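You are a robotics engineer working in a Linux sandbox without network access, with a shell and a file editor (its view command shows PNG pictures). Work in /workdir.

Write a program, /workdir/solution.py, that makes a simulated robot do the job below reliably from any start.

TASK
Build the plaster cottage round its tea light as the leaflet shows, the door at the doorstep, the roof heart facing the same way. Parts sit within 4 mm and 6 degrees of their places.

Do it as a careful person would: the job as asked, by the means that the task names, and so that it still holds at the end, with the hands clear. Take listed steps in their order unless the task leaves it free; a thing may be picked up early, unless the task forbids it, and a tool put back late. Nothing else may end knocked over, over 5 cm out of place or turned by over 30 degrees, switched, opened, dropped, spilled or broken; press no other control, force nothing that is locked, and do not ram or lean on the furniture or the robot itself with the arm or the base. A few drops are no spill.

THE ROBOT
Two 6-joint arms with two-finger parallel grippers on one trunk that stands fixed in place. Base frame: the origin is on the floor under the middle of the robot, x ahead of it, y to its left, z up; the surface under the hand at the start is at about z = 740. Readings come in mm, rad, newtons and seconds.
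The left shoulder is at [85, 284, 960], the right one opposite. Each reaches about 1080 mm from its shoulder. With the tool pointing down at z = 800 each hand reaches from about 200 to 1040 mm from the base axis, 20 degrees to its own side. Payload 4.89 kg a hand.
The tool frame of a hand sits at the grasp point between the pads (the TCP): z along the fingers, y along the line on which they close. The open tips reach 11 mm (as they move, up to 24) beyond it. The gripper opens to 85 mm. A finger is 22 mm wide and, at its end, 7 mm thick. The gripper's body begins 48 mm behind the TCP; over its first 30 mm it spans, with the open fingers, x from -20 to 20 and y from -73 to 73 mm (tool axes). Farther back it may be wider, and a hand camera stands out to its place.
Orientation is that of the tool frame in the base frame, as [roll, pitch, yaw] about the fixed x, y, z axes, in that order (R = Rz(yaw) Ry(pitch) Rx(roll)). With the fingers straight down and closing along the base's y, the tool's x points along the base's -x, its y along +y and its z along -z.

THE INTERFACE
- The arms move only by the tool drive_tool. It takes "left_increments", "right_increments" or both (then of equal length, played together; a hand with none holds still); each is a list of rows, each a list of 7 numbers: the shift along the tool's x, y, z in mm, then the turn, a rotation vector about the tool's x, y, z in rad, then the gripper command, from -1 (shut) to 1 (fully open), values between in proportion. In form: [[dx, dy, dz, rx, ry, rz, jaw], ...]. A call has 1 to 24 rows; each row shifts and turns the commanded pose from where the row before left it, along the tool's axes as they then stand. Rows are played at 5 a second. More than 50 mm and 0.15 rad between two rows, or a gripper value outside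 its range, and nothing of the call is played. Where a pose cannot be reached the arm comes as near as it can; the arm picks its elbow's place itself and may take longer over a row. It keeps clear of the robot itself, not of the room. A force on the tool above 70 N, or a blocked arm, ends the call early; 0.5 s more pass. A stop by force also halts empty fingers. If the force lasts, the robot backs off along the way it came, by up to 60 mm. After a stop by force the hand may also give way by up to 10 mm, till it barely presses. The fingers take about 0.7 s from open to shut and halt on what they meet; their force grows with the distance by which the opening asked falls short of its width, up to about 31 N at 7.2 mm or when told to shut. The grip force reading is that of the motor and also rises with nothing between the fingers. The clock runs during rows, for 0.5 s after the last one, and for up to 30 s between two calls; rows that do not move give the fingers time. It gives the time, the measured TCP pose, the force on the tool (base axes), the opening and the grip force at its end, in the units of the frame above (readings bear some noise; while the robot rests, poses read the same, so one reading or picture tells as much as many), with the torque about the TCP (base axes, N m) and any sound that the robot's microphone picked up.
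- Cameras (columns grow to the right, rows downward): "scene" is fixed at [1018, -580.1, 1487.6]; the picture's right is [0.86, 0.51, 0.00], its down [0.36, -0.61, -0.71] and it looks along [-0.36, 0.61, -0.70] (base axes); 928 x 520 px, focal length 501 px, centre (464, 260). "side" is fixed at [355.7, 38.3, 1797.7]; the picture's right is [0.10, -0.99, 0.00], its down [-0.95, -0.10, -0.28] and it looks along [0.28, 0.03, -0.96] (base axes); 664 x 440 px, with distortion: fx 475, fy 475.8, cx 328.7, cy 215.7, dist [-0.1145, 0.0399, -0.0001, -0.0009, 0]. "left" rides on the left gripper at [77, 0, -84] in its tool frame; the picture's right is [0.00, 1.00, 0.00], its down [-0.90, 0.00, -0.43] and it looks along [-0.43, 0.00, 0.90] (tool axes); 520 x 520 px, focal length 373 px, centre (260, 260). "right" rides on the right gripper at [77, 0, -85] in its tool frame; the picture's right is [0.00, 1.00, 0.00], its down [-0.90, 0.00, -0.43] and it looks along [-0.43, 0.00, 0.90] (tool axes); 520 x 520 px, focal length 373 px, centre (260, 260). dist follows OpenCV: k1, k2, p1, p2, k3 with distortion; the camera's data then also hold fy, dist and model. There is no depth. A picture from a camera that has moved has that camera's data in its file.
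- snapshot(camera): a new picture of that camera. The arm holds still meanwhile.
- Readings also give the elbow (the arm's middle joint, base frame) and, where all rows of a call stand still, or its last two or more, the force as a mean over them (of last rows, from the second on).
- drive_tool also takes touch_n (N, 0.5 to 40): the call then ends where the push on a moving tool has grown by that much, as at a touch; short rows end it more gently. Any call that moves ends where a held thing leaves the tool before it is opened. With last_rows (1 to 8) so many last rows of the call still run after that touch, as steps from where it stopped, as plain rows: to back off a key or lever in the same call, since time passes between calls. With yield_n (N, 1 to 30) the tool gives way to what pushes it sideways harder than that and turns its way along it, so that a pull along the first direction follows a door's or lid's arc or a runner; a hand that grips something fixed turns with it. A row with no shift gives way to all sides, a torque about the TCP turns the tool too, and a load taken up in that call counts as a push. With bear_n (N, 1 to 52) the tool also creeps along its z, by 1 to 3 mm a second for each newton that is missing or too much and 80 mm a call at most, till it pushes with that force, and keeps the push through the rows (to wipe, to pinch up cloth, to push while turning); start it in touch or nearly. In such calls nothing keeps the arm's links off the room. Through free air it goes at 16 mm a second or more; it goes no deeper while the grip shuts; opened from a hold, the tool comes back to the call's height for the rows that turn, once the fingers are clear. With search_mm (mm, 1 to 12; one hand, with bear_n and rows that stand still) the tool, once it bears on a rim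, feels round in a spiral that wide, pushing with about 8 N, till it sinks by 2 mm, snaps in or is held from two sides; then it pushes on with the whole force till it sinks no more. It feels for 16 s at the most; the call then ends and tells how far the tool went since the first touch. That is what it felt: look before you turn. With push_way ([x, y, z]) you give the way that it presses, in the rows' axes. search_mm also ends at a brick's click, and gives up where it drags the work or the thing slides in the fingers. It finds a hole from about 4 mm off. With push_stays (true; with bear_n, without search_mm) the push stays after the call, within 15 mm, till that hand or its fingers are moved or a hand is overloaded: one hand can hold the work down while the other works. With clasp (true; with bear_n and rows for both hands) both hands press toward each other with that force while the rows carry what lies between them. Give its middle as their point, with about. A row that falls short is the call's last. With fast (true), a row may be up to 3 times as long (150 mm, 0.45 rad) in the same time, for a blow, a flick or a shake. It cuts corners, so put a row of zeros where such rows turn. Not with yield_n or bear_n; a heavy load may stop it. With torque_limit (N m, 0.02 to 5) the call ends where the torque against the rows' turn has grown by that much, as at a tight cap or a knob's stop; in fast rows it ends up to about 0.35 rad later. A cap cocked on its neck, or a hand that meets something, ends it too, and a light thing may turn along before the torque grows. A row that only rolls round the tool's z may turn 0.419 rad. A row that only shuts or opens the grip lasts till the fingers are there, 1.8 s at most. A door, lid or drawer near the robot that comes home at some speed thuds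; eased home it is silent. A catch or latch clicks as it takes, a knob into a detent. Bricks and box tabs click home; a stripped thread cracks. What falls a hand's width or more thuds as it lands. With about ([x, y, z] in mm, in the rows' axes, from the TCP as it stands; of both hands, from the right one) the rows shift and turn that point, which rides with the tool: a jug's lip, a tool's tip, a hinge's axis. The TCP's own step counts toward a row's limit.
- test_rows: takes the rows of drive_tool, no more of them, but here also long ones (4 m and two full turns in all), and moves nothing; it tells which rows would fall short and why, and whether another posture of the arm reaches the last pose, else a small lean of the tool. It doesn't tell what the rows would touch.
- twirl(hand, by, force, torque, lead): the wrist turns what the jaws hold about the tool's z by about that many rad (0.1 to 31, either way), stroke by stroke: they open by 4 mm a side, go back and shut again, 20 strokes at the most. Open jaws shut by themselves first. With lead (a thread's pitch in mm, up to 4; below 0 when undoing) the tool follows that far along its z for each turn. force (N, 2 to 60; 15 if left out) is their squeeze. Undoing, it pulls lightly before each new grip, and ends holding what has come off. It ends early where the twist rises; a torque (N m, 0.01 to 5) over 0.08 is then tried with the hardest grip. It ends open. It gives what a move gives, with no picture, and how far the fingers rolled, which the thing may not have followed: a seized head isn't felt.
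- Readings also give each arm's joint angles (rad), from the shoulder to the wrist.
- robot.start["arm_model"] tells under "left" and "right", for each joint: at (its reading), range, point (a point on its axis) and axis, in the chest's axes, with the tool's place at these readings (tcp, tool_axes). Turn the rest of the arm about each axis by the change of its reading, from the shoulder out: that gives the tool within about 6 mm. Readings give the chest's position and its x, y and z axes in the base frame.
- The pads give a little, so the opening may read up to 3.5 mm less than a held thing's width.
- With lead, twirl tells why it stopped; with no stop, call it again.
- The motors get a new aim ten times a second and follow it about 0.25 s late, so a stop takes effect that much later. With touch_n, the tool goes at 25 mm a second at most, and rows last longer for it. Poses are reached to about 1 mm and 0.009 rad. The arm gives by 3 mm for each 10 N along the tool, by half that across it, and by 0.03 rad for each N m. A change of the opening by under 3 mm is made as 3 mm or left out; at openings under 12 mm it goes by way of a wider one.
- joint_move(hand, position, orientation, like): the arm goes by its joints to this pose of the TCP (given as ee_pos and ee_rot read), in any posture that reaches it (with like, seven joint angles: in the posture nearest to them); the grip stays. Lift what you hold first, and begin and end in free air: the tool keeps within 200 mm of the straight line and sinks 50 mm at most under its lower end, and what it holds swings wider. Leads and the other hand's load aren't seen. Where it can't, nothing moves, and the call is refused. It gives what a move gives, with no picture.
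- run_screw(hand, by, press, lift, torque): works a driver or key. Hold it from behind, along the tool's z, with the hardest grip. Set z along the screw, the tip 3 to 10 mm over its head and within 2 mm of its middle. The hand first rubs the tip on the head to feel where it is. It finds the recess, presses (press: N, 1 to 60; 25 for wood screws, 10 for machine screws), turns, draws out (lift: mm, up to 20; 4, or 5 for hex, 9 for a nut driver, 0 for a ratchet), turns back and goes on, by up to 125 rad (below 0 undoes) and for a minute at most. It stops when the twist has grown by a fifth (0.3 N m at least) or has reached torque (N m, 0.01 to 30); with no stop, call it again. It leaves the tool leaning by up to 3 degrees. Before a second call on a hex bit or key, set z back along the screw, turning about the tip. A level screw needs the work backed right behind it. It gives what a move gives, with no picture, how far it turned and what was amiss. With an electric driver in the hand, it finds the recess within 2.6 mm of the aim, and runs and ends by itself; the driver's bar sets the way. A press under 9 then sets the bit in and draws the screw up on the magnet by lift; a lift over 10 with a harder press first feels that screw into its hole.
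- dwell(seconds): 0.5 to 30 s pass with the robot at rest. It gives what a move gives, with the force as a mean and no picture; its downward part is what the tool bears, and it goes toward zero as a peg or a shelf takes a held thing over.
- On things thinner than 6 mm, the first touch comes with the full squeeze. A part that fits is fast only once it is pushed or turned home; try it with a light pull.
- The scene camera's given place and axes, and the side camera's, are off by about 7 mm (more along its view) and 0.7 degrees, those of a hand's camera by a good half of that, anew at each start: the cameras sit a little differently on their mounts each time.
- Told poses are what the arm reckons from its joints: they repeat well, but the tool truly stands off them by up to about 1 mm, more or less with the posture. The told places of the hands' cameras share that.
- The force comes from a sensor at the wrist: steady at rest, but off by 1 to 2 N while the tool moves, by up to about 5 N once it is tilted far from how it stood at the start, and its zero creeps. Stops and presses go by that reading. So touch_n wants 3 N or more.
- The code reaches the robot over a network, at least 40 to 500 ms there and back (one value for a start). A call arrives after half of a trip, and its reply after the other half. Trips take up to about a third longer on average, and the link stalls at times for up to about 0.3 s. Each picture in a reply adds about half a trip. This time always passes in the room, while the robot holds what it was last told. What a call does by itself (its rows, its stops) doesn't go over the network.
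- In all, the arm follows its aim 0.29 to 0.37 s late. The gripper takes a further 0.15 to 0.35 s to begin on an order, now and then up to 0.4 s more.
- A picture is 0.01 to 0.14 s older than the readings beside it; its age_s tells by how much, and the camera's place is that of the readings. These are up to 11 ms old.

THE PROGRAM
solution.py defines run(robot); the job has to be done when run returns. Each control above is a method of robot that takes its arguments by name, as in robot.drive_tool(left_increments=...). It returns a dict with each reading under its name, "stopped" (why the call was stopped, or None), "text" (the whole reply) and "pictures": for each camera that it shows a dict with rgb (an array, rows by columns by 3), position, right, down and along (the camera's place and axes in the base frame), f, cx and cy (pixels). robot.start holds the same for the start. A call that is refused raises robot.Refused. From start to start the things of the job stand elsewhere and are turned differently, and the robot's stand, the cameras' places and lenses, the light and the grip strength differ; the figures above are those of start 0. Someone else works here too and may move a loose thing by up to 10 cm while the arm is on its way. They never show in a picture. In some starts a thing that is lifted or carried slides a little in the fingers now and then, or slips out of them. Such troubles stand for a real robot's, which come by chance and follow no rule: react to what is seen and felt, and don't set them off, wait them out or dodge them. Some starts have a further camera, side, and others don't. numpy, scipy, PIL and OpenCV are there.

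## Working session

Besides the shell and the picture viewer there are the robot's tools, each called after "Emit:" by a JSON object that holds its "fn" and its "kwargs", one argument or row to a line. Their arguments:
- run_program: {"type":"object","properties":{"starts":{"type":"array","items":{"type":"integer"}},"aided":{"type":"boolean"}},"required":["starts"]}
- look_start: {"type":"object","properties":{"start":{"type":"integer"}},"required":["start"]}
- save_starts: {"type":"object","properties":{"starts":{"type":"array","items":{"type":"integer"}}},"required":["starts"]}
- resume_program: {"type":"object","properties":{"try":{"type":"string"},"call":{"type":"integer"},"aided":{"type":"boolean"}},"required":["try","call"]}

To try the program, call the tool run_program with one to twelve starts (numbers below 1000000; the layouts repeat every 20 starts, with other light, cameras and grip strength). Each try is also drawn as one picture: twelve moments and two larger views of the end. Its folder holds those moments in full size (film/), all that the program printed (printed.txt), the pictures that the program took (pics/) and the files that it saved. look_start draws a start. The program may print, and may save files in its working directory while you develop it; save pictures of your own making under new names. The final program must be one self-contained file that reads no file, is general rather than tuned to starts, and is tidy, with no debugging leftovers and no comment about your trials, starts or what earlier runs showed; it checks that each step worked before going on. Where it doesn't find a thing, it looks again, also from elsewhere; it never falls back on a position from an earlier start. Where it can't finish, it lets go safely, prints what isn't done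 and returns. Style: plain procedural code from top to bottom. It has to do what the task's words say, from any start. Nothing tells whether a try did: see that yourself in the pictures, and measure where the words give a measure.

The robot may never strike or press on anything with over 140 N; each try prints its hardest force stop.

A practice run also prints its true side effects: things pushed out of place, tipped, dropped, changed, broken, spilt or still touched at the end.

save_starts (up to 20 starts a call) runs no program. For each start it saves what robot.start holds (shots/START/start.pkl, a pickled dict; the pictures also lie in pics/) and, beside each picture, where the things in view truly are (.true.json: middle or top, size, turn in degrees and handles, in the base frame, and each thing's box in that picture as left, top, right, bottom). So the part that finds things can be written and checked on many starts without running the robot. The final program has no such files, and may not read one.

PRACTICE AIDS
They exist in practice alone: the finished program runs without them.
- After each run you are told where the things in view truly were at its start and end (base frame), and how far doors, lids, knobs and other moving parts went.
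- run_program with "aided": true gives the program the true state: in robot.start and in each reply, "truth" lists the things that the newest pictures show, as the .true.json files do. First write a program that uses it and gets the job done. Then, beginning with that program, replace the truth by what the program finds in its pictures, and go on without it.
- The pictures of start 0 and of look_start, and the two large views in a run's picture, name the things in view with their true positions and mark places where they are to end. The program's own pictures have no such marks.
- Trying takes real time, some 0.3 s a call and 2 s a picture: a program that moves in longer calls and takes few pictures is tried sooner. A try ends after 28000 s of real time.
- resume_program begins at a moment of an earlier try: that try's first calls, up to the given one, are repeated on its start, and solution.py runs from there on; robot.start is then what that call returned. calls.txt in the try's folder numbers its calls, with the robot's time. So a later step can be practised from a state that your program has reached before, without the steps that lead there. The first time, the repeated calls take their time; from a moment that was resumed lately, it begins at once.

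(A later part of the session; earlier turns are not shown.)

```bash
cd /workdir; ls runs runs/005_start7 | head -40; cat runs/005_start7/printed.txt; cat dev/lib0.py; cat dev/e4.py
```

```text
runs:
002_start7
003_start7
004_start7
005_start7

runs/005_start7:
calls.txt
film
film.png
pics
printed.txt
solution.py
views.pkl
jaw 85 85.2 0.1
move right [ 440.   -230.    754.63] err [-0.2   0.1   0.47] [-0.02 -0.11  0.09] F [0.3, 0.3, -0.3] w 85.2 t 4.1 []
  touch 85 [439.5, -229.9, 753.6] [0.3, 0.4, 0.2]
  touch 85 [439.6, -229.8, 752.5] [0.2, 1.0, 0.3]
  touch 85 [439.5, -230.0, 751.5] [0.1, 1.0, 0.1]
  touch 85 [439.5, -230.0, 751.0] [0.0, 0.6, 1.5]
  touch 85 [439.6, -229.8, 750.9] [-1.0, 0.3, 5.5]
  touch 85 [439.6, -229.8, 750.9] [-1.0, 0.6, 5.7]
  touch 85 [439.6, -229.8, 750.9] [-1.6, 0.2, 8.4]
move right [ 440 -230  790] err [ 0.2  0.3 -3.5] [-0.02 -0.23  0.09] F [-0.4, 0.0, -0.2] w 85.2 t 16.0 []
jaw 55 55.2 0.0
move right [ 440.   -230.    764.03] err [-0.3   0.    0.07] [-0.03  0.11 -0.32] F [0.0, 0.4, 0.0] w 55.2 t 18.9 []
  touch 55 [439.5, -230.1, 763.1] [-0.2, 1.2, 0.7]
  touch 55 [439.5, -230.1, 762.0] [-0.2, 0.0, 0.3]
  touch 55 [439.6, -230.0, 761.0] [-0.2, 0.3, 0.4]
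  touch 55 [439.4, -230.0, 760.2] [-0.5, 0.6, 0.4]
  touch 55 [439.3, -230.0, 760.2] [-1.1, 0.3, 2.7]
  touch 55 [439.3, -230.0, 760.2] [-1.5, 0.4, 5.8]
  touch 55 [439.3, -229.9, 760.1] [-2.2, 0.7, 8.5]
move right [ 440 -230  790] err [ 0.2 -0.6 -2.9] [-0.02 -0.11  0.09] F [-0.5, 0.9, -0.4] w 55.2 t 30.9 []
jaw 38 38.4 0.0
move right [ 440.   -230.    766.91] err [ 0.2   0.4  -0.31] [-0.09 -0.    0.09] F [-0.2, 0.3, 0.4] w 38.4 t 33.8 []
  touch 38 [440.4, -229.8, 765.6] [-0.3, 0.4, 0.1]
  touch 38 [440.2, -230.0, 764.7] [0.0, 0.3, 0.2]
  touch 38 [440.3, -229.9, 763.7] [-0.7, 0.2, 0.8]
  touch 38 [440.2, -229.9, 763.0] [-0.5, 0.2, 1.6]
  touch 38 [440.2, -229.9, 763.0] [-0.9, 0.4, 3.3]
  touch 38 [440.2, -229.9, 762.9] [-1.2, 0.0, 6.1]
move right [ 440 -230  790] err [ 0.2  0.1 -2.5] [-0.02 -0.11  0.09] F [-0.6, 0.4, -0.4] w 38.4 t 44.4 []
jaw 22 22.4 0.1
move right [ 440.   -230.    768.33] err [-0.9  -0.5  -0.03] [-0.09 -0.    0.09] F [-0.7, 0.7, 0.2] w 22.4 t 47.3 []
  touch 22 [439.9, -230.1, 767.5] [-0.7, 0.6, 0.4]
  touch 22 [439.5, -230.4, 766.4] [-0.2, 0.5, 0.6]
  touch 22 [439.7, -230.3, 765.4] [-0.6, 0.2, 0.5]
  touch 22 [439.8, -230.1, 764.4] [-0.4, 0.7, 0.3]
  touch 22 [439.9, -230.0, 764.3] [-0.5, 0.5, 3.1]
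  touch 22 [439.9, -230.0, 764.3] [-1.4, 0.2, 6.4]
move right [ 440 -230  790] err [-0.3 -0.4 -1.4] [-0.09  0.11  0.09] F [-0.6, 0.3, -0.3] w 22.4 t 57.8 []
jaw 10 10.4 0.0
move right [ 440.   -230.    768.65] err [0.4  0.   0.15] [-0.09  0.29  0.09] F [-0.4, 1.0, -0.1] w 10.4 t 61.3 []
  touch 10 [440.1, -230.2, 767.8] [-0.1, 0.7, 0.0]
  touch 10 [440.0, -230.0, 766.9] [0.2, 0.6, 0.3]
  touch 10 [440.0, -230.2, 765.8] [0.0, 0.3, -0.1]
  touch 10 [440.1, -230.1, 764.6] [0.4, 0.5, -0.1]
  touch 10 [440.1, -230.0, 764.5] [0.2, 0.5, 2.3]
  touch 10 [440.1, -230.0, 764.4] [-0.7, 0.3, 5.7]
  touch 10 [440.1, -230.0, 764.4] [-1.4, 0.2, 8.5]
move right [ 440 -230  790] err [ 0.1 -0.1 -2.8] [-0.09 -0.06 -0.21] F [-0.3, 0.5, -0.7] w 10.4 t 73.5 []
move left [ 600  330 1050] err [-0.1 -0.3 -0.1] [-0.17  0.09  0.01] F [0.4, 0.0, -0.6] w 85.2 t 76.8 []
move right [ 440.  -229.9  900. ] err [-0.2  0.2 -0.9] [-0.   -0.06  0.  ] F [-0.1, 0.5, -0.4] w 10.4 t 78.5 []
jaw 38 38.4 0.1
move right [528.97 -84.58 860.  ] err [-0.17  0.28  0.2 ] [ 0.09  0.01 -0.  ] F [0.1, 0.7, -0.1] w 38.4 t 82.2 []
move right [528.97 -84.58 777.83] err [-0.27 -0.72  0.17] [-0.32 -0.04 -0.  ] F [-0.8, 0.4, 0.3] w 38.4 t 86.0 []
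jaw 0 22.0 42.6
move right [528.97 -84.58 860.  ] err [-0.57 -0.02  0.1 ] [ 0.33 -0.07 -0.  ] F [-0.1, 0.4, -1.3] w 22.0 t 92.0 []
move right [ 600    0 1010] err [-1.2  1.2 -0.1] [-0.32 -0.17  0.21] F [-0.3, 0.4, -1.2] w 22.0 t 96.1 []
move left [ 600.     93.69 1034.11] err [-0.9   0.81 -0.11] [ 0.51  0.05 -0.18] F [-0.1, 1.4, 4.9] w 85.2 t 98.5 []
move right [ 600    0 1010] err [-0.2  0.2 -0.1] [-0.   -0.09 -0.18] F [-0.3, 0.4, -1.7] w 22.0 t 103.4 []
move right [ 600  -20 1000] err [0.3 0.2 0.8] [ 0.09  0.06 -0.06] F [-2.5, 0.7, -2.2] w 22.0 t 107.4 []
move right [600 -30 990] err [ 0.3 -0.6 -0.4] [-0.13  0.04  0.19] F [-3.9, 1.5, -3.2] w 22.0 t 111.2 []
move right [ 600    0 1010] err [0.  0.1 0. ] [ 0.11  0.03 -0.07] F [-0.6, 0.2, -1.0] w 22.0 t 117.5 []
move left [ 600  330 1050] err [ 0.3 -0.5 -0.3] [-0.17  0.21  0.18] F [0.5, 0.0, -0.3] w 85.2 t 119.8 []
move right [528.97 -84.58 860.  ] err [ 0.33 -0.32  0.4 ] [ 0.22 -0.08  0.28] F [0.6, 0.6, -0.8] w 22.0 t 123.0 []
move right [528.97 -84.58 780.83] err [-0.57 -0.12 -0.63] [ 0.11 -0.1  -0.17] F [0.0, 0.7, -0.6] w 22.0 t 125.2 []
move right [528.97 -84.58 777.83] err [ 0.53 -0.02  0.57] [-0.3  -0.16 -0.23] F [-0.2, 0.3, 0.3] w 22.0 t 126.5 []
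jaw 38 38.0 0.0
move right [529.6 -84.6 900. ] err [-0.9  0.1 -0.1] [ 0.14 -0.21  0.06] F [-0.4, 0.2, -0.5] w 38.0 t 130.1 []
jaw 28 28.1 0.0
move right [ 721. -146.  860.] err [0.2 0.  0.5] [ 0.04 -0.14  0.19] F [-0.4, 0.2, -0.1] w 28.1 t 134.0 []
move right [ 721.   -146.    790.64] err [ 0.1   0.1  -0.74] [-0.08  0.34 -0.32] F [-0.6, 0.9, -0.3] w 28.1 t 137.8 []
jaw 0 12.0 42.6
move right [ 721. -146.  860.] err [ 0.  -0.2  0. ] [-0.04  0.14  0.19] F [-0.4, 0.8, -0.7] w 12.0 t 143.3 []
move right [ 600    0 1010] err [-1.   0.5 -0.4] [ 0.09 -0.29  0.02] F [-0.6, 0.4, -0.7] w 12.0 t 147.9 []
move left [ 600.     93.69 1034.11] err [-1.1   0.01  0.89] [-0.   -0.05 -0.14] F [-0.4, 1.5, 5.4] w 85.2 t 150.2 []
move right [ 600    0 1010] err [ 0.   0.1 -1.1] [-0.   -0.21 -0.3 ] F [-0.5, 0.9, -0.6] w 12.0 t 155.2 []
move right [ 600  -20 1000] err [ 0.3 -0.4  0.8] [-0.08  0.19  0.12] F [-2.0, 1.1, -2.1] w 12.0 t 158.9 []
move right [600 -30 990] err [-0.3  0.7 -0.7] [0.1  0.04 0.02] F [-3.3, 1.5, -2.2] w 12.0 t 162.6 []
move right [ 600    0 1010] err [ 0.3 -0.6 -0.1] [-0.    0.02  0.22] F [0.0, 0.4, -1.0] w 12.0 t 168.8 []
move left [ 600  330 1050] err [ 0.7 -0.9  0.6] [-0.29  0.15  0.07] F [-0.1, -0.5, -0.1] w 85.2 t 171.1 []
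move right [ 721. -146.  860.] err [-0.3  0.1  0.8] [-0.13 -0.07 -0.04] F [0.0, 0.3, -0.4] w 12.0 t 174.8 []
move right [ 721.   -146.    793.64] err [-0.1   0.2   0.56] [-0.13 -0.07 -0.04] F [-0.3, 1.0, 0.0] w 12.0 t 176.8 []
move right [ 721.   -146.    790.64] err [-0.3   0.2  -0.44] [-0.13 -0.07 -0.04] F [0.4, 0.6, -0.3] w 12.0 t 178.2 []
jaw 28 28.1 0.1
move right [ 720.9 -146.7  900. ] err [-0.1  0.2 -0.3] [0. 0. 0.] F [-0.2, 0.5, -0.7] w 28.1 t 181.4 []
jaw 40 40.0 0.1
move right [668. 101. 860.] err [-0.7  0.1 -0.2] [-0.09  0.12 -0.1 ] F [0.3, -0.3, -0.4] w 40.0 t 185.5 []
move right [668.   101.   782.22] err [ 0.6  -0.1   0.38] [-0.03  0.12 -0.1 ] F [0.1, -0.1, 0.2] w 40.0 t 189.3 []
jaw 0 22.8 42.8
move right [668. 101. 860.] err [ 0.2 -0.1  0.5] [-0.02  0.    0.19] F [0.0, 1.0, -0.5] w 22.8 t 195.2 []
move right [ 600    0 1010] err [-0.4 -1.4 -0.7] [ 0.09 -0.11  0.09] F [0.0, 0.8, -1.1] w 22.8 t 199.4 []
move left [ 600.     93.69 1034.11] err [-0.5   1.11 -0.01] [ 0.51 -0.35 -0.01] F [-0.3, 1.1, 4.8] w 85.2 t 201.8 []
move right [ 600    0 1010] err [-0.6  0.8  0.3] [ 0.11  0.09 -0.13] F [0.0, 0.2, -0.7] w 22.8 t 206.8 []
move right [ 600  -20 1000] err [ 0.8 -0.1  0.6] [-0.19 -0.07  0.21] F [-1.9, 1.5, -2.1] w 22.8 t 210.6 []
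move right [600 -30 990] err [-0.4 -0.5  0.1] [ 0.1  -0.    0.08] F [-3.2, 1.4, -2.2] w 22.8 t 214.6 []
move right [ 600    0 1010] err [-0.9  0.1 -0.1] [ 0.    0.02 -0.13] F [-0.3, 1.1, -0.9] w 22.8 t 220.8 []
move left [ 600  330 1050] err [ 1.  -0.7 -1.6] [-0.4   0.09  0.13] F [-0.3, -0.5, -0.5] w 85.2 t 223.1 []
move right [668. 101. 860.] err [ 0.7  0.1 -0.2] [-0.21  0.01  0.19] F [0.1, 0.7, -0.5] w 22.8 t 226.5 []
move right [668.   101.   785.22] err [-0.1  -0.2   0.38] [ 0.09 -0.12 -0.21] F [-0.2, 1.3, -0.1] w 22.8 t 228.5 []
move right [668.   101.   782.22] err [ 0.3  -0.2   0.08] [ 0.09 -0.   -0.21] F [0.0, 0.7, -0.6] w 22.8 t 229.8 []
jaw 40 40.8 0.1
move right [668.3 100.8 900. ] err [ 0.1  0.4 -0.3] [-0.   -0.11  0.  ] F [0.1, 0.0, -1.2] w 40.8 t 233.1 []
jaw 54 54.8 0.0
move right [ 896. -160.  860.] err [0.8 0.9 0.1] [-0.02  0.4  -0.02] F [-0.1, 0.9, 0.1] w 54.8 t 237.5 []
move right [ 896.   -160.    772.91] err [-0.1  -0.6  -0.41] [ 0.03 -0.11  0.49] F [-0.4, 0.7, -0.3] w 54.5 t 241.4 []
jaw 0 38.0 42.5
move right [ 896. -160.  860.] err [-0.2  0.5 -0.5] [ 0.03 -0.11 -0.03] F [0.2, 1.1, -1.1] w 38.0 t 247.2 []
move right [ 600    0 1010] err [1.3 0.3 0.6] [-0.09  0.23 -0.03] F [0.4, 0.7, -0.4] w 38.0 t 252.8 []
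move left [ 600.     93.69 1034.11] err [-0.9   0.61  0.49] [ 0.23  0.02 -0.25] F [-0.5, 1.5, 5.2] w 85.2 t 255.2 []
move right [ 600    0 1010] err [ 0.3  0.2 -0.3] [-0.17  0.02 -0.18] F [0.0, 1.4, -0.7] w 37.6 t 260.2 []
move right [ 600  -20 1000] err [ 0.   0.3 -0.1] [-0.08 -0.15  0.24] F [-1.8, 1.3, -2.3] w 37.6 t 264.0 []
move right [600 -30 990] err [-0.5 -0.5 -0.5] [ 0.04  0.02 -0.38] F [-3.4, 1.7, -2.3] w 37.6 t 267.7 []
move right [ 600    0 1010] err [ 0.2  0.2 -0.1] [0.29 0.02 0.39] F [0.2, 0.8, -0.3] w 37.6 t 274.0 []
move left [ 600  330 1050] err [ 0.  -0.9  0. ] [-0.17 -0.09  0.13] F [-0.2, -0.6, -0.2] w 85.2 t 276.3 []
move right [ 896. -160.  860.] err [-1.1 -1.4  0.3] [-0.09 -0.17 -0.09] F [0.0, 0.4, -0.8] w 37.6 t 280.3 []
move right [ 896.   -160.    775.91] err [-0.4  -0.6  -0.11] [-0.09  0.17 -0.09] F [0.1, 0.7, -0.8] w 37.6 t 282.7 []
move right [ 896.   -160.    772.91] err [ 0.4   0.8  -0.31] [-0.02 -0.17 -0.09] F [0.0, 0.5, -0.4] w 37.6 t 284.0 []
jaw 54 54.5 0.0
move right [ 896.3 -159.2  900. ] err [ 0.3 -0.1 -0.4] [0. 0. 0.] F [-0.5, 0.5, -1.6] w 54.5 t 287.5 []
jaw 44 44.4 0.1
move right [ 664. -213.  860.] err [ 0.2 -0.8  0.6] [ 0.11  0.09 -0.09] F [0.4, 0.8, -0.8] w 44.4 t 291.6 []
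move right [ 664.   -213.    765.94] err [ 0.1   0.6  -0.44] [ 0.18 -0.15 -0.03] F [-0.1, -0.1, -0.2] w 44.4 t 295.6 []
jaw 0 28.1 42.7
move right [ 664. -213.  860.] err [-0.1 -0.4 -0.5] [0.02 0.23 0.02] F [-0.6, 0.2, -1.4] w 28.1 t 301.6 []
move right [ 600    0 1010] err [-1.4  0.8  0.2] [ 0.03 -0.23  0.26] F [0.2, -0.3, -1.0] w 28.1 t 306.5 []
move left [ 600.     93.69 1034.11] err [-0.2   0.31  0.69] [ 0.11  0.25 -0.23] F [-1.5, 1.6, 5.3] w 85.2 t 308.9 []
move right [ 600    0 1010] err [ 0.  -0.8  0. ] [-0.11  0.21 -0.18] F [0.2, 0.7, -0.6] w 28.1 t 313.9 []
move right [ 600  -20 1000] err [-0.2  0.  -0.3] [ 0.03  0.06 -0.  ] F [-2.4, 0.7, -2.2] w 28.1 t 317.7 []
move right [600 -30 990] err [0.2 0.1 0.1] [ 0.27 -0.08  0.53] F [-3.8, 1.1, -2.9] w 28.1 t 321.3 []
move right [ 600    0 1010] err [-0.2 -0.3  0.6] [-0.11  0.03 -0.07] F [0.2, -0.1, -1.1] w 28.1 t 327.8 []
move left [ 600  330 1050] err [-1.  -0.5 -0.8] [-0.52 -0.21  0.18] F [-0.3, -0.5, -0.1] w 85.2 t 330.2 []
move right [ 664. -213.  860.] err [-0.2 -0.4 -0.5] [-0.09  0.02  0.08] F [-0.3, 1.0, -1.2] w 28.1 t 333.8 []
move right [ 664.   -213.    768.94] err [-0.2   0.3   0.46] [-0.09  0.02 -0.32] F [-0.6, 0.4, -0.9] w 28.1 t 336.3 []
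move right [ 664.   -213.    765.94] err [0.1  0.3  0.16] [-0.09  0.02  0.19] F [0.1, 0.4, -0.9] w 28.1 t 337.6 []
jaw 44 44.0 0.0
move right [ 664.1 -212.6  900. ] err [-0.3 -1.2  0.2] [-0.    0.   -0.11] F [-0.5, 0.2, -1.1] w 44.0 t 341.2 []
jaw 30 30.0 0.1
move right [ 600  -80 1060] err [-1.1 -0.6 -0.7] [ 0.03 -0.29 -0.03] F [0.0, -0.1, -0.8] w 30.0 t 345.1 []
move left [ 600.    210.73 1170.31] err [ 0.3  -0.33 -0.31] [ 0.48 -0.04 -0.02] F [-0.6, 1.7, 5.9] w 85.2 t 347.9 []
move right [ 600  -80 1060] err [ 0.6  0.6 -0.3] [ 0.17  0.09 -0.18] F [-0.1, 0.4, -0.8] w 30.0 t 352.9 []
move right [ 600  -80 1060] err [ 0.3  0.7 -0.3] [ 0.11 -0.09  0.18] F [0.4, -0.3, -0.6] w 30.0 t 360.1 []
move right [ 550 -350 1060] err [-0.9  0.   1.1] [-0.09  0.   -0.32] F [0.1, 0.3, -0.6] w 30.0 t 365.1 []
move left [ 600  300 1050] err [-0.4 -0.7  0.1] [-0.32 -0.11  0.03] F [-0.2, 0.0, 0.3] w 85.2 t 368.8 []
jaw 26 26.0 0.1
move left [658. 259. 913.] err [ 0.8  0.9 -0.2] [0.15 0.12 0.1 ] F [-0.9, -0.1, 0.2] w 26.0 t 373.9 []
move left [658. 259. 838.] err [ 0.1 -0.2 -0.2] [ 0.34 -0.27 -0.31] F [-0.6, -0.2, 0.1] w 26.0 t 377.5 []
jaw 0 10.0 42.9
move left [658. 259. 928.] err [0.2 0.5 0.3] [-0.29 -0.02  0.21] F [-0.4, -0.3, -1.6] w 10.0 t 383.5 []
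move left [ 600   60 1040] err [-0.6  0.2 -0.5] [-0.21  0.11 -0.21] F [-0.6, -0.2, -1.1] w 10.0 t 388.1 []
move right [ 600.    -57.55 1027.31] err [-0.7   0.55  0.59] [0.16 0.19 0.03] F [-3.0, -0.5, -2.0] w 30.0 t 391.9 []
move left [ 600   60 1040] err [ 0.1 -0.7 -0.3] [0.17 0.09 0.36] F [-0.7, -0.4, -1.2] w 10.0 t 397.1 []
move left [ 600   60 1040] err [-0.2  0.1 -0.5] [ 0.23 -0.04 -0.  ] F [-1.3, -0.3, -1.1] w 10.0 t 401.5 []
move right [ 550 -350 1060] err [0.9 0.2 1. ] [-0.02 -0.29  0.38] F [-0.2, 1.1, -0.5] w 30.0 t 406.9 []
move left [ 600   60 1040] err [0.  0.2 0.1] [-0.17 -0.05 -0.31] F [-0.3, -0.4, -0.6] w 10.0 t 409.9 []
move left [542  93 880] err [-0.5  0.2  0.4] [-0.3   0.04  0.1 ] F [0.0, -0.7, -1.0] w 10.0 t 412.3 []
move left [658. 259. 928.] err [0.1 0.7 0.8] [0.21 0.13 0.1 ] F [-0.4, -0.5, -1.2] w 10.0 t 416.7 []
move left [658. 259. 852.] err [ 0.6 -0.2  0.2] [ 0.23 -0.29  0.1 ] F [-0.2, -0.8, -1.0] w 10.0 t 418.9 []
move left [658. 259. 838.] err [ 0.  -0.4  0.2] [-0.09  0.19 -0.31] F [0.2, 0.2, 0.5] w 10.0 t 421.4 []
jaw 26 25.6 0.0
move left [658. 259. 928.] err [-0.4  0.7 -0.1] [-0.1  -0.11 -0.02] F [-0.7, -0.3, -0.7] w 25.6 t 424.7 []
import numpy as np, cv2, pickle
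from scipy.spatial.transform import Rotation as Rot
np.set_printoptions(precision=2, suppress=True, linewidth=160)
S = {}
def rot(rpy): return Rot.from_euler('xyz', rpy).as_matrix()
def Rz(a): return Rot.from_euler('z', a, degrees=True).as_matrix()
def Ry(a): return Rot.from_euler('y', a, degrees=True).as_matrix()
def Rx(a): return Rot.from_euler('x', a, degrees=True).as_matrix()
DOWN = np.diag([-1., 1., -1.])
def init(robot):
    S['robot'] = robot; S['r'] = robot.start; S['jaw'] = {'left': 1., 'right': 1.}; S['n']=0
def pose(h):
    r = S['r']; return np.array(r[h + '_ee_pos'], float), rot(r[h + '_ee_rot'])
def rows_to(p0, R0, p1, R1, jaw, step=40., turn=0.14):
    rv = Rot.from_matrix(R0.T @ R1).as_rotvec()
    n = max(1, int(np.ceil(max(np.linalg.norm(p1 - p0) / step, np.linalg.norm(rv) / turn))))
    rows = []; R = R0
    for i in range(n):
        d = R.T @ ((p1 - p0) / n)
        rows.append([*map(float, d), *map(float, rv / n), float(jaw)])
        R = R @ Rot.from_rotvec(rv / n).as_matrix()
    return rows
def drive(h, rows, **kw):
    for i in range(0, len(rows), 24):
        r = S['robot'].drive_tool(**{h + '_increments': rows[i:i + 24]}, **kw)
        S['r'] = r
        if r['stopped']: print('  stopped', r['stopped']); break
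    return r
def move(h, p, R=None, jaw=None, step=40., **kw):
    p0, R0 = pose(h)
    if R is None: R = R0
    if jaw is not None: S['jaw'][h] = jaw
    r = drive(h, rows_to(p0, R0, np.array(p, float), R, S['jaw'][h], step), **kw)
    p1, R1 = pose(h)
    print('move', h, np.array(p), 'err', p1 - p, np.degrees(Rot.from_matrix(R1 @ R.T).as_rotvec()), 'F', r[h + '_force'], 'w', r[h + '_gripper_width'], 't', r['time'], list(r['pictures']))
    return r
def snap(c):
    r = S['robot'].snapshot(camera=c)
    return r['pictures'][c]
def cam_pose(target, dist, yaw, pitch):
    """tool pose that puts the hand camera dist from target, tool yaw and forward pitch in degrees"""
    R = Rz(yaw) @ Ry(-pitch) @ DOWN
    along = R @ np.array([-0.431, 0, 0.902])
    c = np.array(target, float) - dist * along
    return c - R @ np.array([77., 0, -84.5]), R
def truth(r, name):
    return [t for t in (r['truth']['things'] if isinstance(r['truth'], dict) else r['truth']) if t['name'] == name]
def run(robot):
    init(robot)
    T = robot.start['truth']
    def th(name, i=0): return [t for t in T if t['name'] == name][i]
    log = []
    def shot(h, tag):
        r = robot.dwell(seconds=0.5); S['r'] = r
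        pic = snap(h)
        log.append(dict(tag=tag, hand=h, pic=pic, r={k: v for k, v in r.items() if k not in ('pictures', 'text')}))
    def jaw(h, w):
        S['jaw'][h] = j = w / 42.5 - 1
        r = drive(h, [[0, 0, 0, 0, 0, 0, j]] * 2); print('jaw', w, r[h + '_gripper_width'], r[h + '_finger_force'])
    def tip(w): return 11 + np.sqrt(57.15 ** 2 - (w / 2 - 5) ** 2) - 43.5
    h = 'right'
    for w in (85, 55, 38, 22, 10):
        jaw(h, w)
        move(h, [440, -230, 740 + tip(w) + 4], DOWN)
        for k in range(7):
            r = drive(h, [[0, 0, 1, 0, 0, 0, S['jaw'][h]]] + [[0, 0, 0, 0, 0, 0, S['jaw'][h]]] * 2)
            print('  touch', w, r[h + '_ee_pos'], r[h + '_force'])
            if r[h + '_force'][2] > 6: break
        move(h, [440, -230, 790], DOWN)
    pl, Rl = cam_pose([600, 0, 985], 210, -90, 55)
    move('left', [600, 330, 1050], Rz(-90) @ DOWN)
    for name, w, ztip, dx, dyaw in (('cottage roof slab', 22, 13.5, 3, 0), ('cottage roof heart', 12, 26, 0, 0), ('cottage chimney', 24, 18, 0, 180), ('battery tea light', 38, 10, 0, 161), ('cottage ridge beam', 28, 2, 0, 90)):
        t = th(name); c = np.array(t['centre'], float); R = Rz(t['yaw'] + dyaw) @ DOWN
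        c += Rz(t['yaw']) @ [dx, 0, 0]; c[2] = 740 + ztip + tip(w)
        move(h, [*pose(h)[0][:2], 900], None)
        jaw(h, w + 16)
        move(h, [c[0], c[1], 860], R)
        shot(h, name + ' pre')
        move(h, c, R, step=15)
        jaw(h, 0); shot(h, name + ' grip')
        move(h, [c[0], c[1], 860], R, step=15); shot(h, name + ' up')
        move(h, [600, 0, 1010], DOWN, step=25)
        move('left', pl, Rl); shot('left', name + ' side')
        move(h, [600, 0, 1010], Rz(90) @ DOWN, step=25); shot('left', name + ' side2')
        move(h, [600, -20, 1000], Rz(90) @ Ry(-45) @ DOWN, step=25); shot('left', name + ' under45')
        move(h, [600, -30, 990], Rz(90) @ Ry(-80) @ DOWN, step=25); shot('left', name + ' under80'); shot(h, name + ' tilted')
        move(h, [600, 0, 1010], Rz(90) @ DOWN, step=25)
        move('left', [600, 330, 1050], Rz(-90) @ DOWN)
        move(h, [c[0], c[1], 860], R, step=25)
        move(h, c + [0, 0, 3], R, step=15); move(h, c, R, step=2)
        jaw(h, w + 16)
    move(h, [*pose(h)[0][:2], 900], None)
    jaw(h, 30)
    move(h, [600, -80, 1060], DOWN)
    p, R = cam_pose([600, -80, 1140], 400, -90, 65); move('left', p, R); shot('left', 'gripper')
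    move(h, [600, -80, 1060], Rz(90) @ DOWN); shot('left', 'gripper')
    move(h, [600, -80, 1060], Rz(-90) @ DOWN); shot('left', 'gripper')
    move(h, [550, -350, 1060], DOWN)
    h = 'left'
    move(h, [600, 300, 1050], DOWN)
    t = th('cottage door wall'); c = np.array(t['centre'], float); R = Rz(t['yaw']) @ DOWN
    c[2] = 748 + 66 + 24
    jaw(h, 26); move(h, c + [0, 0, 75], R); shot(h, 'gable pre'); move(h, c, R, step=15); jaw(h, 0); shot(h, 'gable grip')
    move(h, c + [0, 0, 90], R, step=15); shot(h, 'gable up')
    move(h, [600, 60, 1040], DOWN, step=25)
    p, Rr = cam_pose([600, 60, 985], 230, 90, 60); move('right', p, Rr); shot('right', 'gable face')
    move(h, [600, 60, 1040], Rz(-90) @ DOWN, step=25); shot('right', 'gable edge')
    move(h, [600, 60, 1040], Rz(-160) @ DOWN, step=25); shot('right', 'gable back')
    move('right', [550, -350, 1060], DOWN)
    move(h, [600, 60, 1040], R, step=25)
    move(h, [542, 93, 880], R, step=25); shot(h, 'gable hover')
    move(h, c + [0, 0, 90], R, step=25)
    move(h, c + [0, 0, 14], R, step=15); move(h, c, R, step=2, touch_n=4)
    jaw(h, 26); move(h, c + [0, 0, 90], R)
    pickle.dump(log, open('views.pkl', 'wb'))
```

```bash
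cd /workdir; cat dev/mv.py dev/mvc.py dev/rect.py dev/ba.py; python3 -c "
import pickle
v=pickle.load(open('runs/005_start7/views.pkl','rb'))
for i,x in enumerate(v): print(i,x['tag'],x['hand'])
"
```

```text
import sys,pickle
from PIL import Image, ImageDraw
L=pickle.load(open(sys.argv[1],'rb')); cols=int(sys.argv[2]); sc=float(sys.argv[3]); ids=eval(sys.argv[4])
ids=list(ids); w=int(520*sc)
W=Image.new('RGB',(w*cols,w*((len(ids)+cols-1)//cols)))
    im=Image.fromarray(L[i]['pic']['rgb']).resize((w,w),Image.LANCZOS)
    ImageDraw.Draw(im).text((3,3),f"{i} {L[i]['tag']}",fill=(255,0,0))
    W.paste(im,((k%cols)*w,(k//cols)*w))
W.save(sys.argv[5] if len(sys.argv)>5 else 'dev/m.png')
import sys,pickle
from PIL import Image, ImageDraw
L=pickle.load(open(sys.argv[1],'rb')); cols=int(sys.argv[2]); half=int(sys.argv[3]); ids=list(eval(sys.argv[4]))
w=1960//cols
W=Image.new('RGB',(w*cols,w*((len(ids)+cols-1)//cols)))
    im=Image.fromarray(L[i]['pic']['rgb']).crop((260-half,260-half,260+half,260+half)).resize((w,w),Image.LANCZOS)
    ImageDraw.Draw(im).text((3,3),f"{i} {L[i]['tag']}",fill=(255,0,0))
    W.paste(im,((k%cols)*w,(k//cols)*w))
W.save(sys.argv[5] if len(sys.argv)>5 else 'dev/m.png')
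import pickle,numpy as np,cv2,sys
from scipy.spatial.transform import Rotation as Rot
np.set_printoptions(precision=2,suppress=True,linewidth=200)
L=pickle.load(open('runs/003_start7/views.pkl','rb')); CAL=pickle.load(open('dev/cal3.pkl','rb'))
def cam(v):
    x=CAL[v['hand']]
    p=v['pic']; R=np.array([p['right'],p['down'],p['along']]).T
    U,_,Vt=np.linalg.svd(R); R=U@Vt
    return R@Rot.from_rotvec(x[3:6]).as_matrix(), p['position']+R@x[:3]
def proj(v,P):
    R,c=cam(v); q=(P-c)@R; p=v['pic']
    return q[...,:2]/q[...,2:]*p['f']+[p['cx']-.5,p['cy']-.5]
def Rz(a): return Rot.from_euler('z',a,degrees=True).as_matrix()
def rect(i,o,u,v,ur,vr,s=8,grid=5):
    a,b=np.meshgrid(np.arange(ur[0],ur[1],1/s),np.arange(vr[1],vr[0],-1/s))
    P=np.array(o)+a[...,None]*u+b[...,None]*v
    uv=proj(L[i],P).astype(np.float32)
    im=cv2.remap(L[i]['pic']['rgb'],uv[...,0],uv[...,1],cv2.INTER_CUBIC)
    ov=im.copy()
    for g in range(int(np.ceil(ur[0]/grid))*grid,int(ur[1]),grid):
        x=int(round((g-ur[0])*s)); cv2.line(ov,(x,0),(x,im.shape[0]),(255,0,0) if g%10==0 else (0,0,255),1)
        if g%10==0: cv2.putText(im,str(g),(x+2,12),0,0.4,(255,255,0),1)
    for g in range(int(np.ceil(vr[0]/grid))*grid,int(vr[1]),grid):
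        y=int(round((vr[1]-g)*s)); cv2.line(ov,(0,y),(im.shape[1],y),(255,0,0) if g%10==0 else (0,0,255),1)
        if g%10==0: cv2.putText(im,str(g),(2,y-2),0,0.4,(255,255,0),1)
    return cv2.addWeighted(im,0.75,ov,0.25,0)
def save(ims,cols,f='dev/m.png'):
    h=max(i.shape[0] for i in ims); w=max(i.shape[1] for i in ims)
    W=np.zeros((h*((len(ims)+cols-1)//cols),w*cols,3),np.uint8)
    for k,i in enumerate(ims): W[k//cols*h:k//cols*h+i.shape[0],k%cols*w:k%cols*w+i.shape[1]]=i
    cv2.imwrite(f,W[...,::-1])
Z=np.array([0,0,1.])
import pickle,numpy as np,cv2,sys
from scipy.spatial.transform import Rotation as Rot
from scipy.optimize import least_squares
np.set_printoptions(precision=3,suppress=True,linewidth=200)
L=pickle.load(open(sys.argv[1],'rb'))
def cam(v,x):
    p=v['pic']; R=np.array([p['right'],p['down'],p['along']]).T
    U,_,Vt=np.linalg.svd(R); R=U@Vt
    return R@Rot.from_rotvec(x[3:6]).as_matrix(), p['position']+R@x[:3]
def rays(v,uv,x):
    R,c=cam(v,x); p=v['pic']
    d=np.c_[(uv-[p['cx']+x[6],p['cy']+x[7]])/(p['f']*(1+x[8])),np.ones(len(uv))]@R.T
    return c,d
out={}
for hand in('left','right'):
    V=[v for v in L if v['hand']==hand and v['tag']!='jaw']
    # splatter blobs on the table, found on the rectified picture
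    for v in V:
        im=v['pic']['rgb'].astype(np.float32); r=im[...,0]
        d=cv2.GaussianBlur(r,(0,0),1.3)-cv2.GaussianBlur(r,(0,0),4)
        big=cv2.medianBlur(v['pic']['rgb'],11).astype(float)
        teal=((big[...,1]+big[...,2])/2>1.25*big[...,0])&(big[...,1]>45)
        teal=cv2.erode(teal.astype(np.uint8),np.ones((11,11)))
        m=(d==cv2.dilate(d,np.ones((9,9))))&(d>5)&(teal>0); m[:4]=m[-4:]=0; m[:,:4]=m[:,-4:]=0
        ys,xs=np.nonzero(m)
        dx=(d[ys,xs+1]-d[ys,xs-1])/2/(2*d[ys,xs]-d[ys,xs+1]-d[ys,xs-1]); dy=(d[ys+1,xs]-d[ys-1,xs])/2/(2*d[ys,xs]-d[ys+1,xs]-d[ys-1,xs])
        v['uv']=np.c_[xs+dx,ys+dy]+0.5
    def ground(v,x):
        c,d=rays(v,v['uv'],x); return (c+d*((740+x[9]-c[2])/d[:,2])[:,None])[:,:2]
    x=np.zeros(10)
    from scipy.spatial import cKDTree
    for it,th in enumerate([8,6,5,4,3,2,1.5,1.5,1.2,1.2]):
        G=[ground(v,x) for v in V]; M=[]
        for i in range(len(V)):
            for j in range(i):
                if len(G[i])<2 or len(G[j])<2: continue
                d,k=cKDTree(G[j]).query(G[i],k=2); ok=(d[:,0]<th)&(d[:,1]>1.5*d[:,0])
                if ok.sum(): M.append((i,j,np.nonzero(ok)[0],k[ok,0]))
        def res(x):
            G=[ground(v,x) for v in V]
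            return np.concatenate([(G[i][a]-G[j][b]).ravel() for i,j,a,b in M]+[x[6:8]*100,x[8:9]*(1e4 if it<7 else 1e1),x[9:]*(100 if it<7 else .1)])
        s=least_squares(res,x,loss='cauchy',f_scale=th/3,x_scale=[1,1,1,.003,.003,.003,1,1,.003,1]); x=s.x
        print(hand,th,len(s.fun),x[:3],np.degrees(x[3:6]),x[6:],np.median(np.abs(s.fun)))
        if it==6: out[hand]=x.copy()
pickle.dump(out,open('dev/cal3.pkl','wb'))
0 cottage roof slab pre right
1 cottage roof slab grip right
2 cottage roof slab up right
3 cottage roof slab side left
4 cottage roof slab side2 left
5 cottage roof slab under45 left
6 cottage roof slab under80 left
7 cottage roof slab tilted right
8 cottage roof heart pre right
9 cottage roof heart grip right
10 cottage roof heart up right
11 cottage roof heart side left
12 cottage roof heart side2 left
13 cottage roof heart under45 left
14 cottage roof heart under80 left
15 cottage roof heart tilted right
16 cottage chimney pre right
17 cottage chimney grip right
18 cottage chimney up right
19 cottage chimney side left
20 cottage chimney side2 left
21 cottage chimney under45 left
22 cottage chimney under80 left
23 cottage chimney tilted right
24 battery tea light pre right
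25 battery tea light grip right
26 battery tea light up right
27 battery tea light side left
28 battery tea light side2 left
29 battery tea light under45 left
30 battery tea light under80 left
31 battery tea light tilted right
32 cottage ridge beam pre right
33 cottage ridge beam grip right
34 cottage ridge beam up right
35 cottage ridge beam side left
36 cottage ridge beam side2 left
37 cottage ridge beam under45 left
38 cottage ridge beam under80 left
39 cottage ridge beam tilted right
40 gripper left
41 gripper left
42 gripper left
43 gable pre left
44 gable grip left
45 gable up left
46 gable face right
47 gable edge right
48 gable back right
49 gable hover left
```

```bash
cd /workdir; python3 dev/mv.py runs/005_start7/views.pkl 4 0.95 "range(0,16)" dev/m.png; python3 dev/mv.py runs/005_start7/views.pkl 4 0.95 "range(16,32)" dev/m2.png;  python3 dev/mv.py runs/005_start7/views.pkl 5 0.76 "range(32,50)" dev/m3.png
```

```text
(no output)
```

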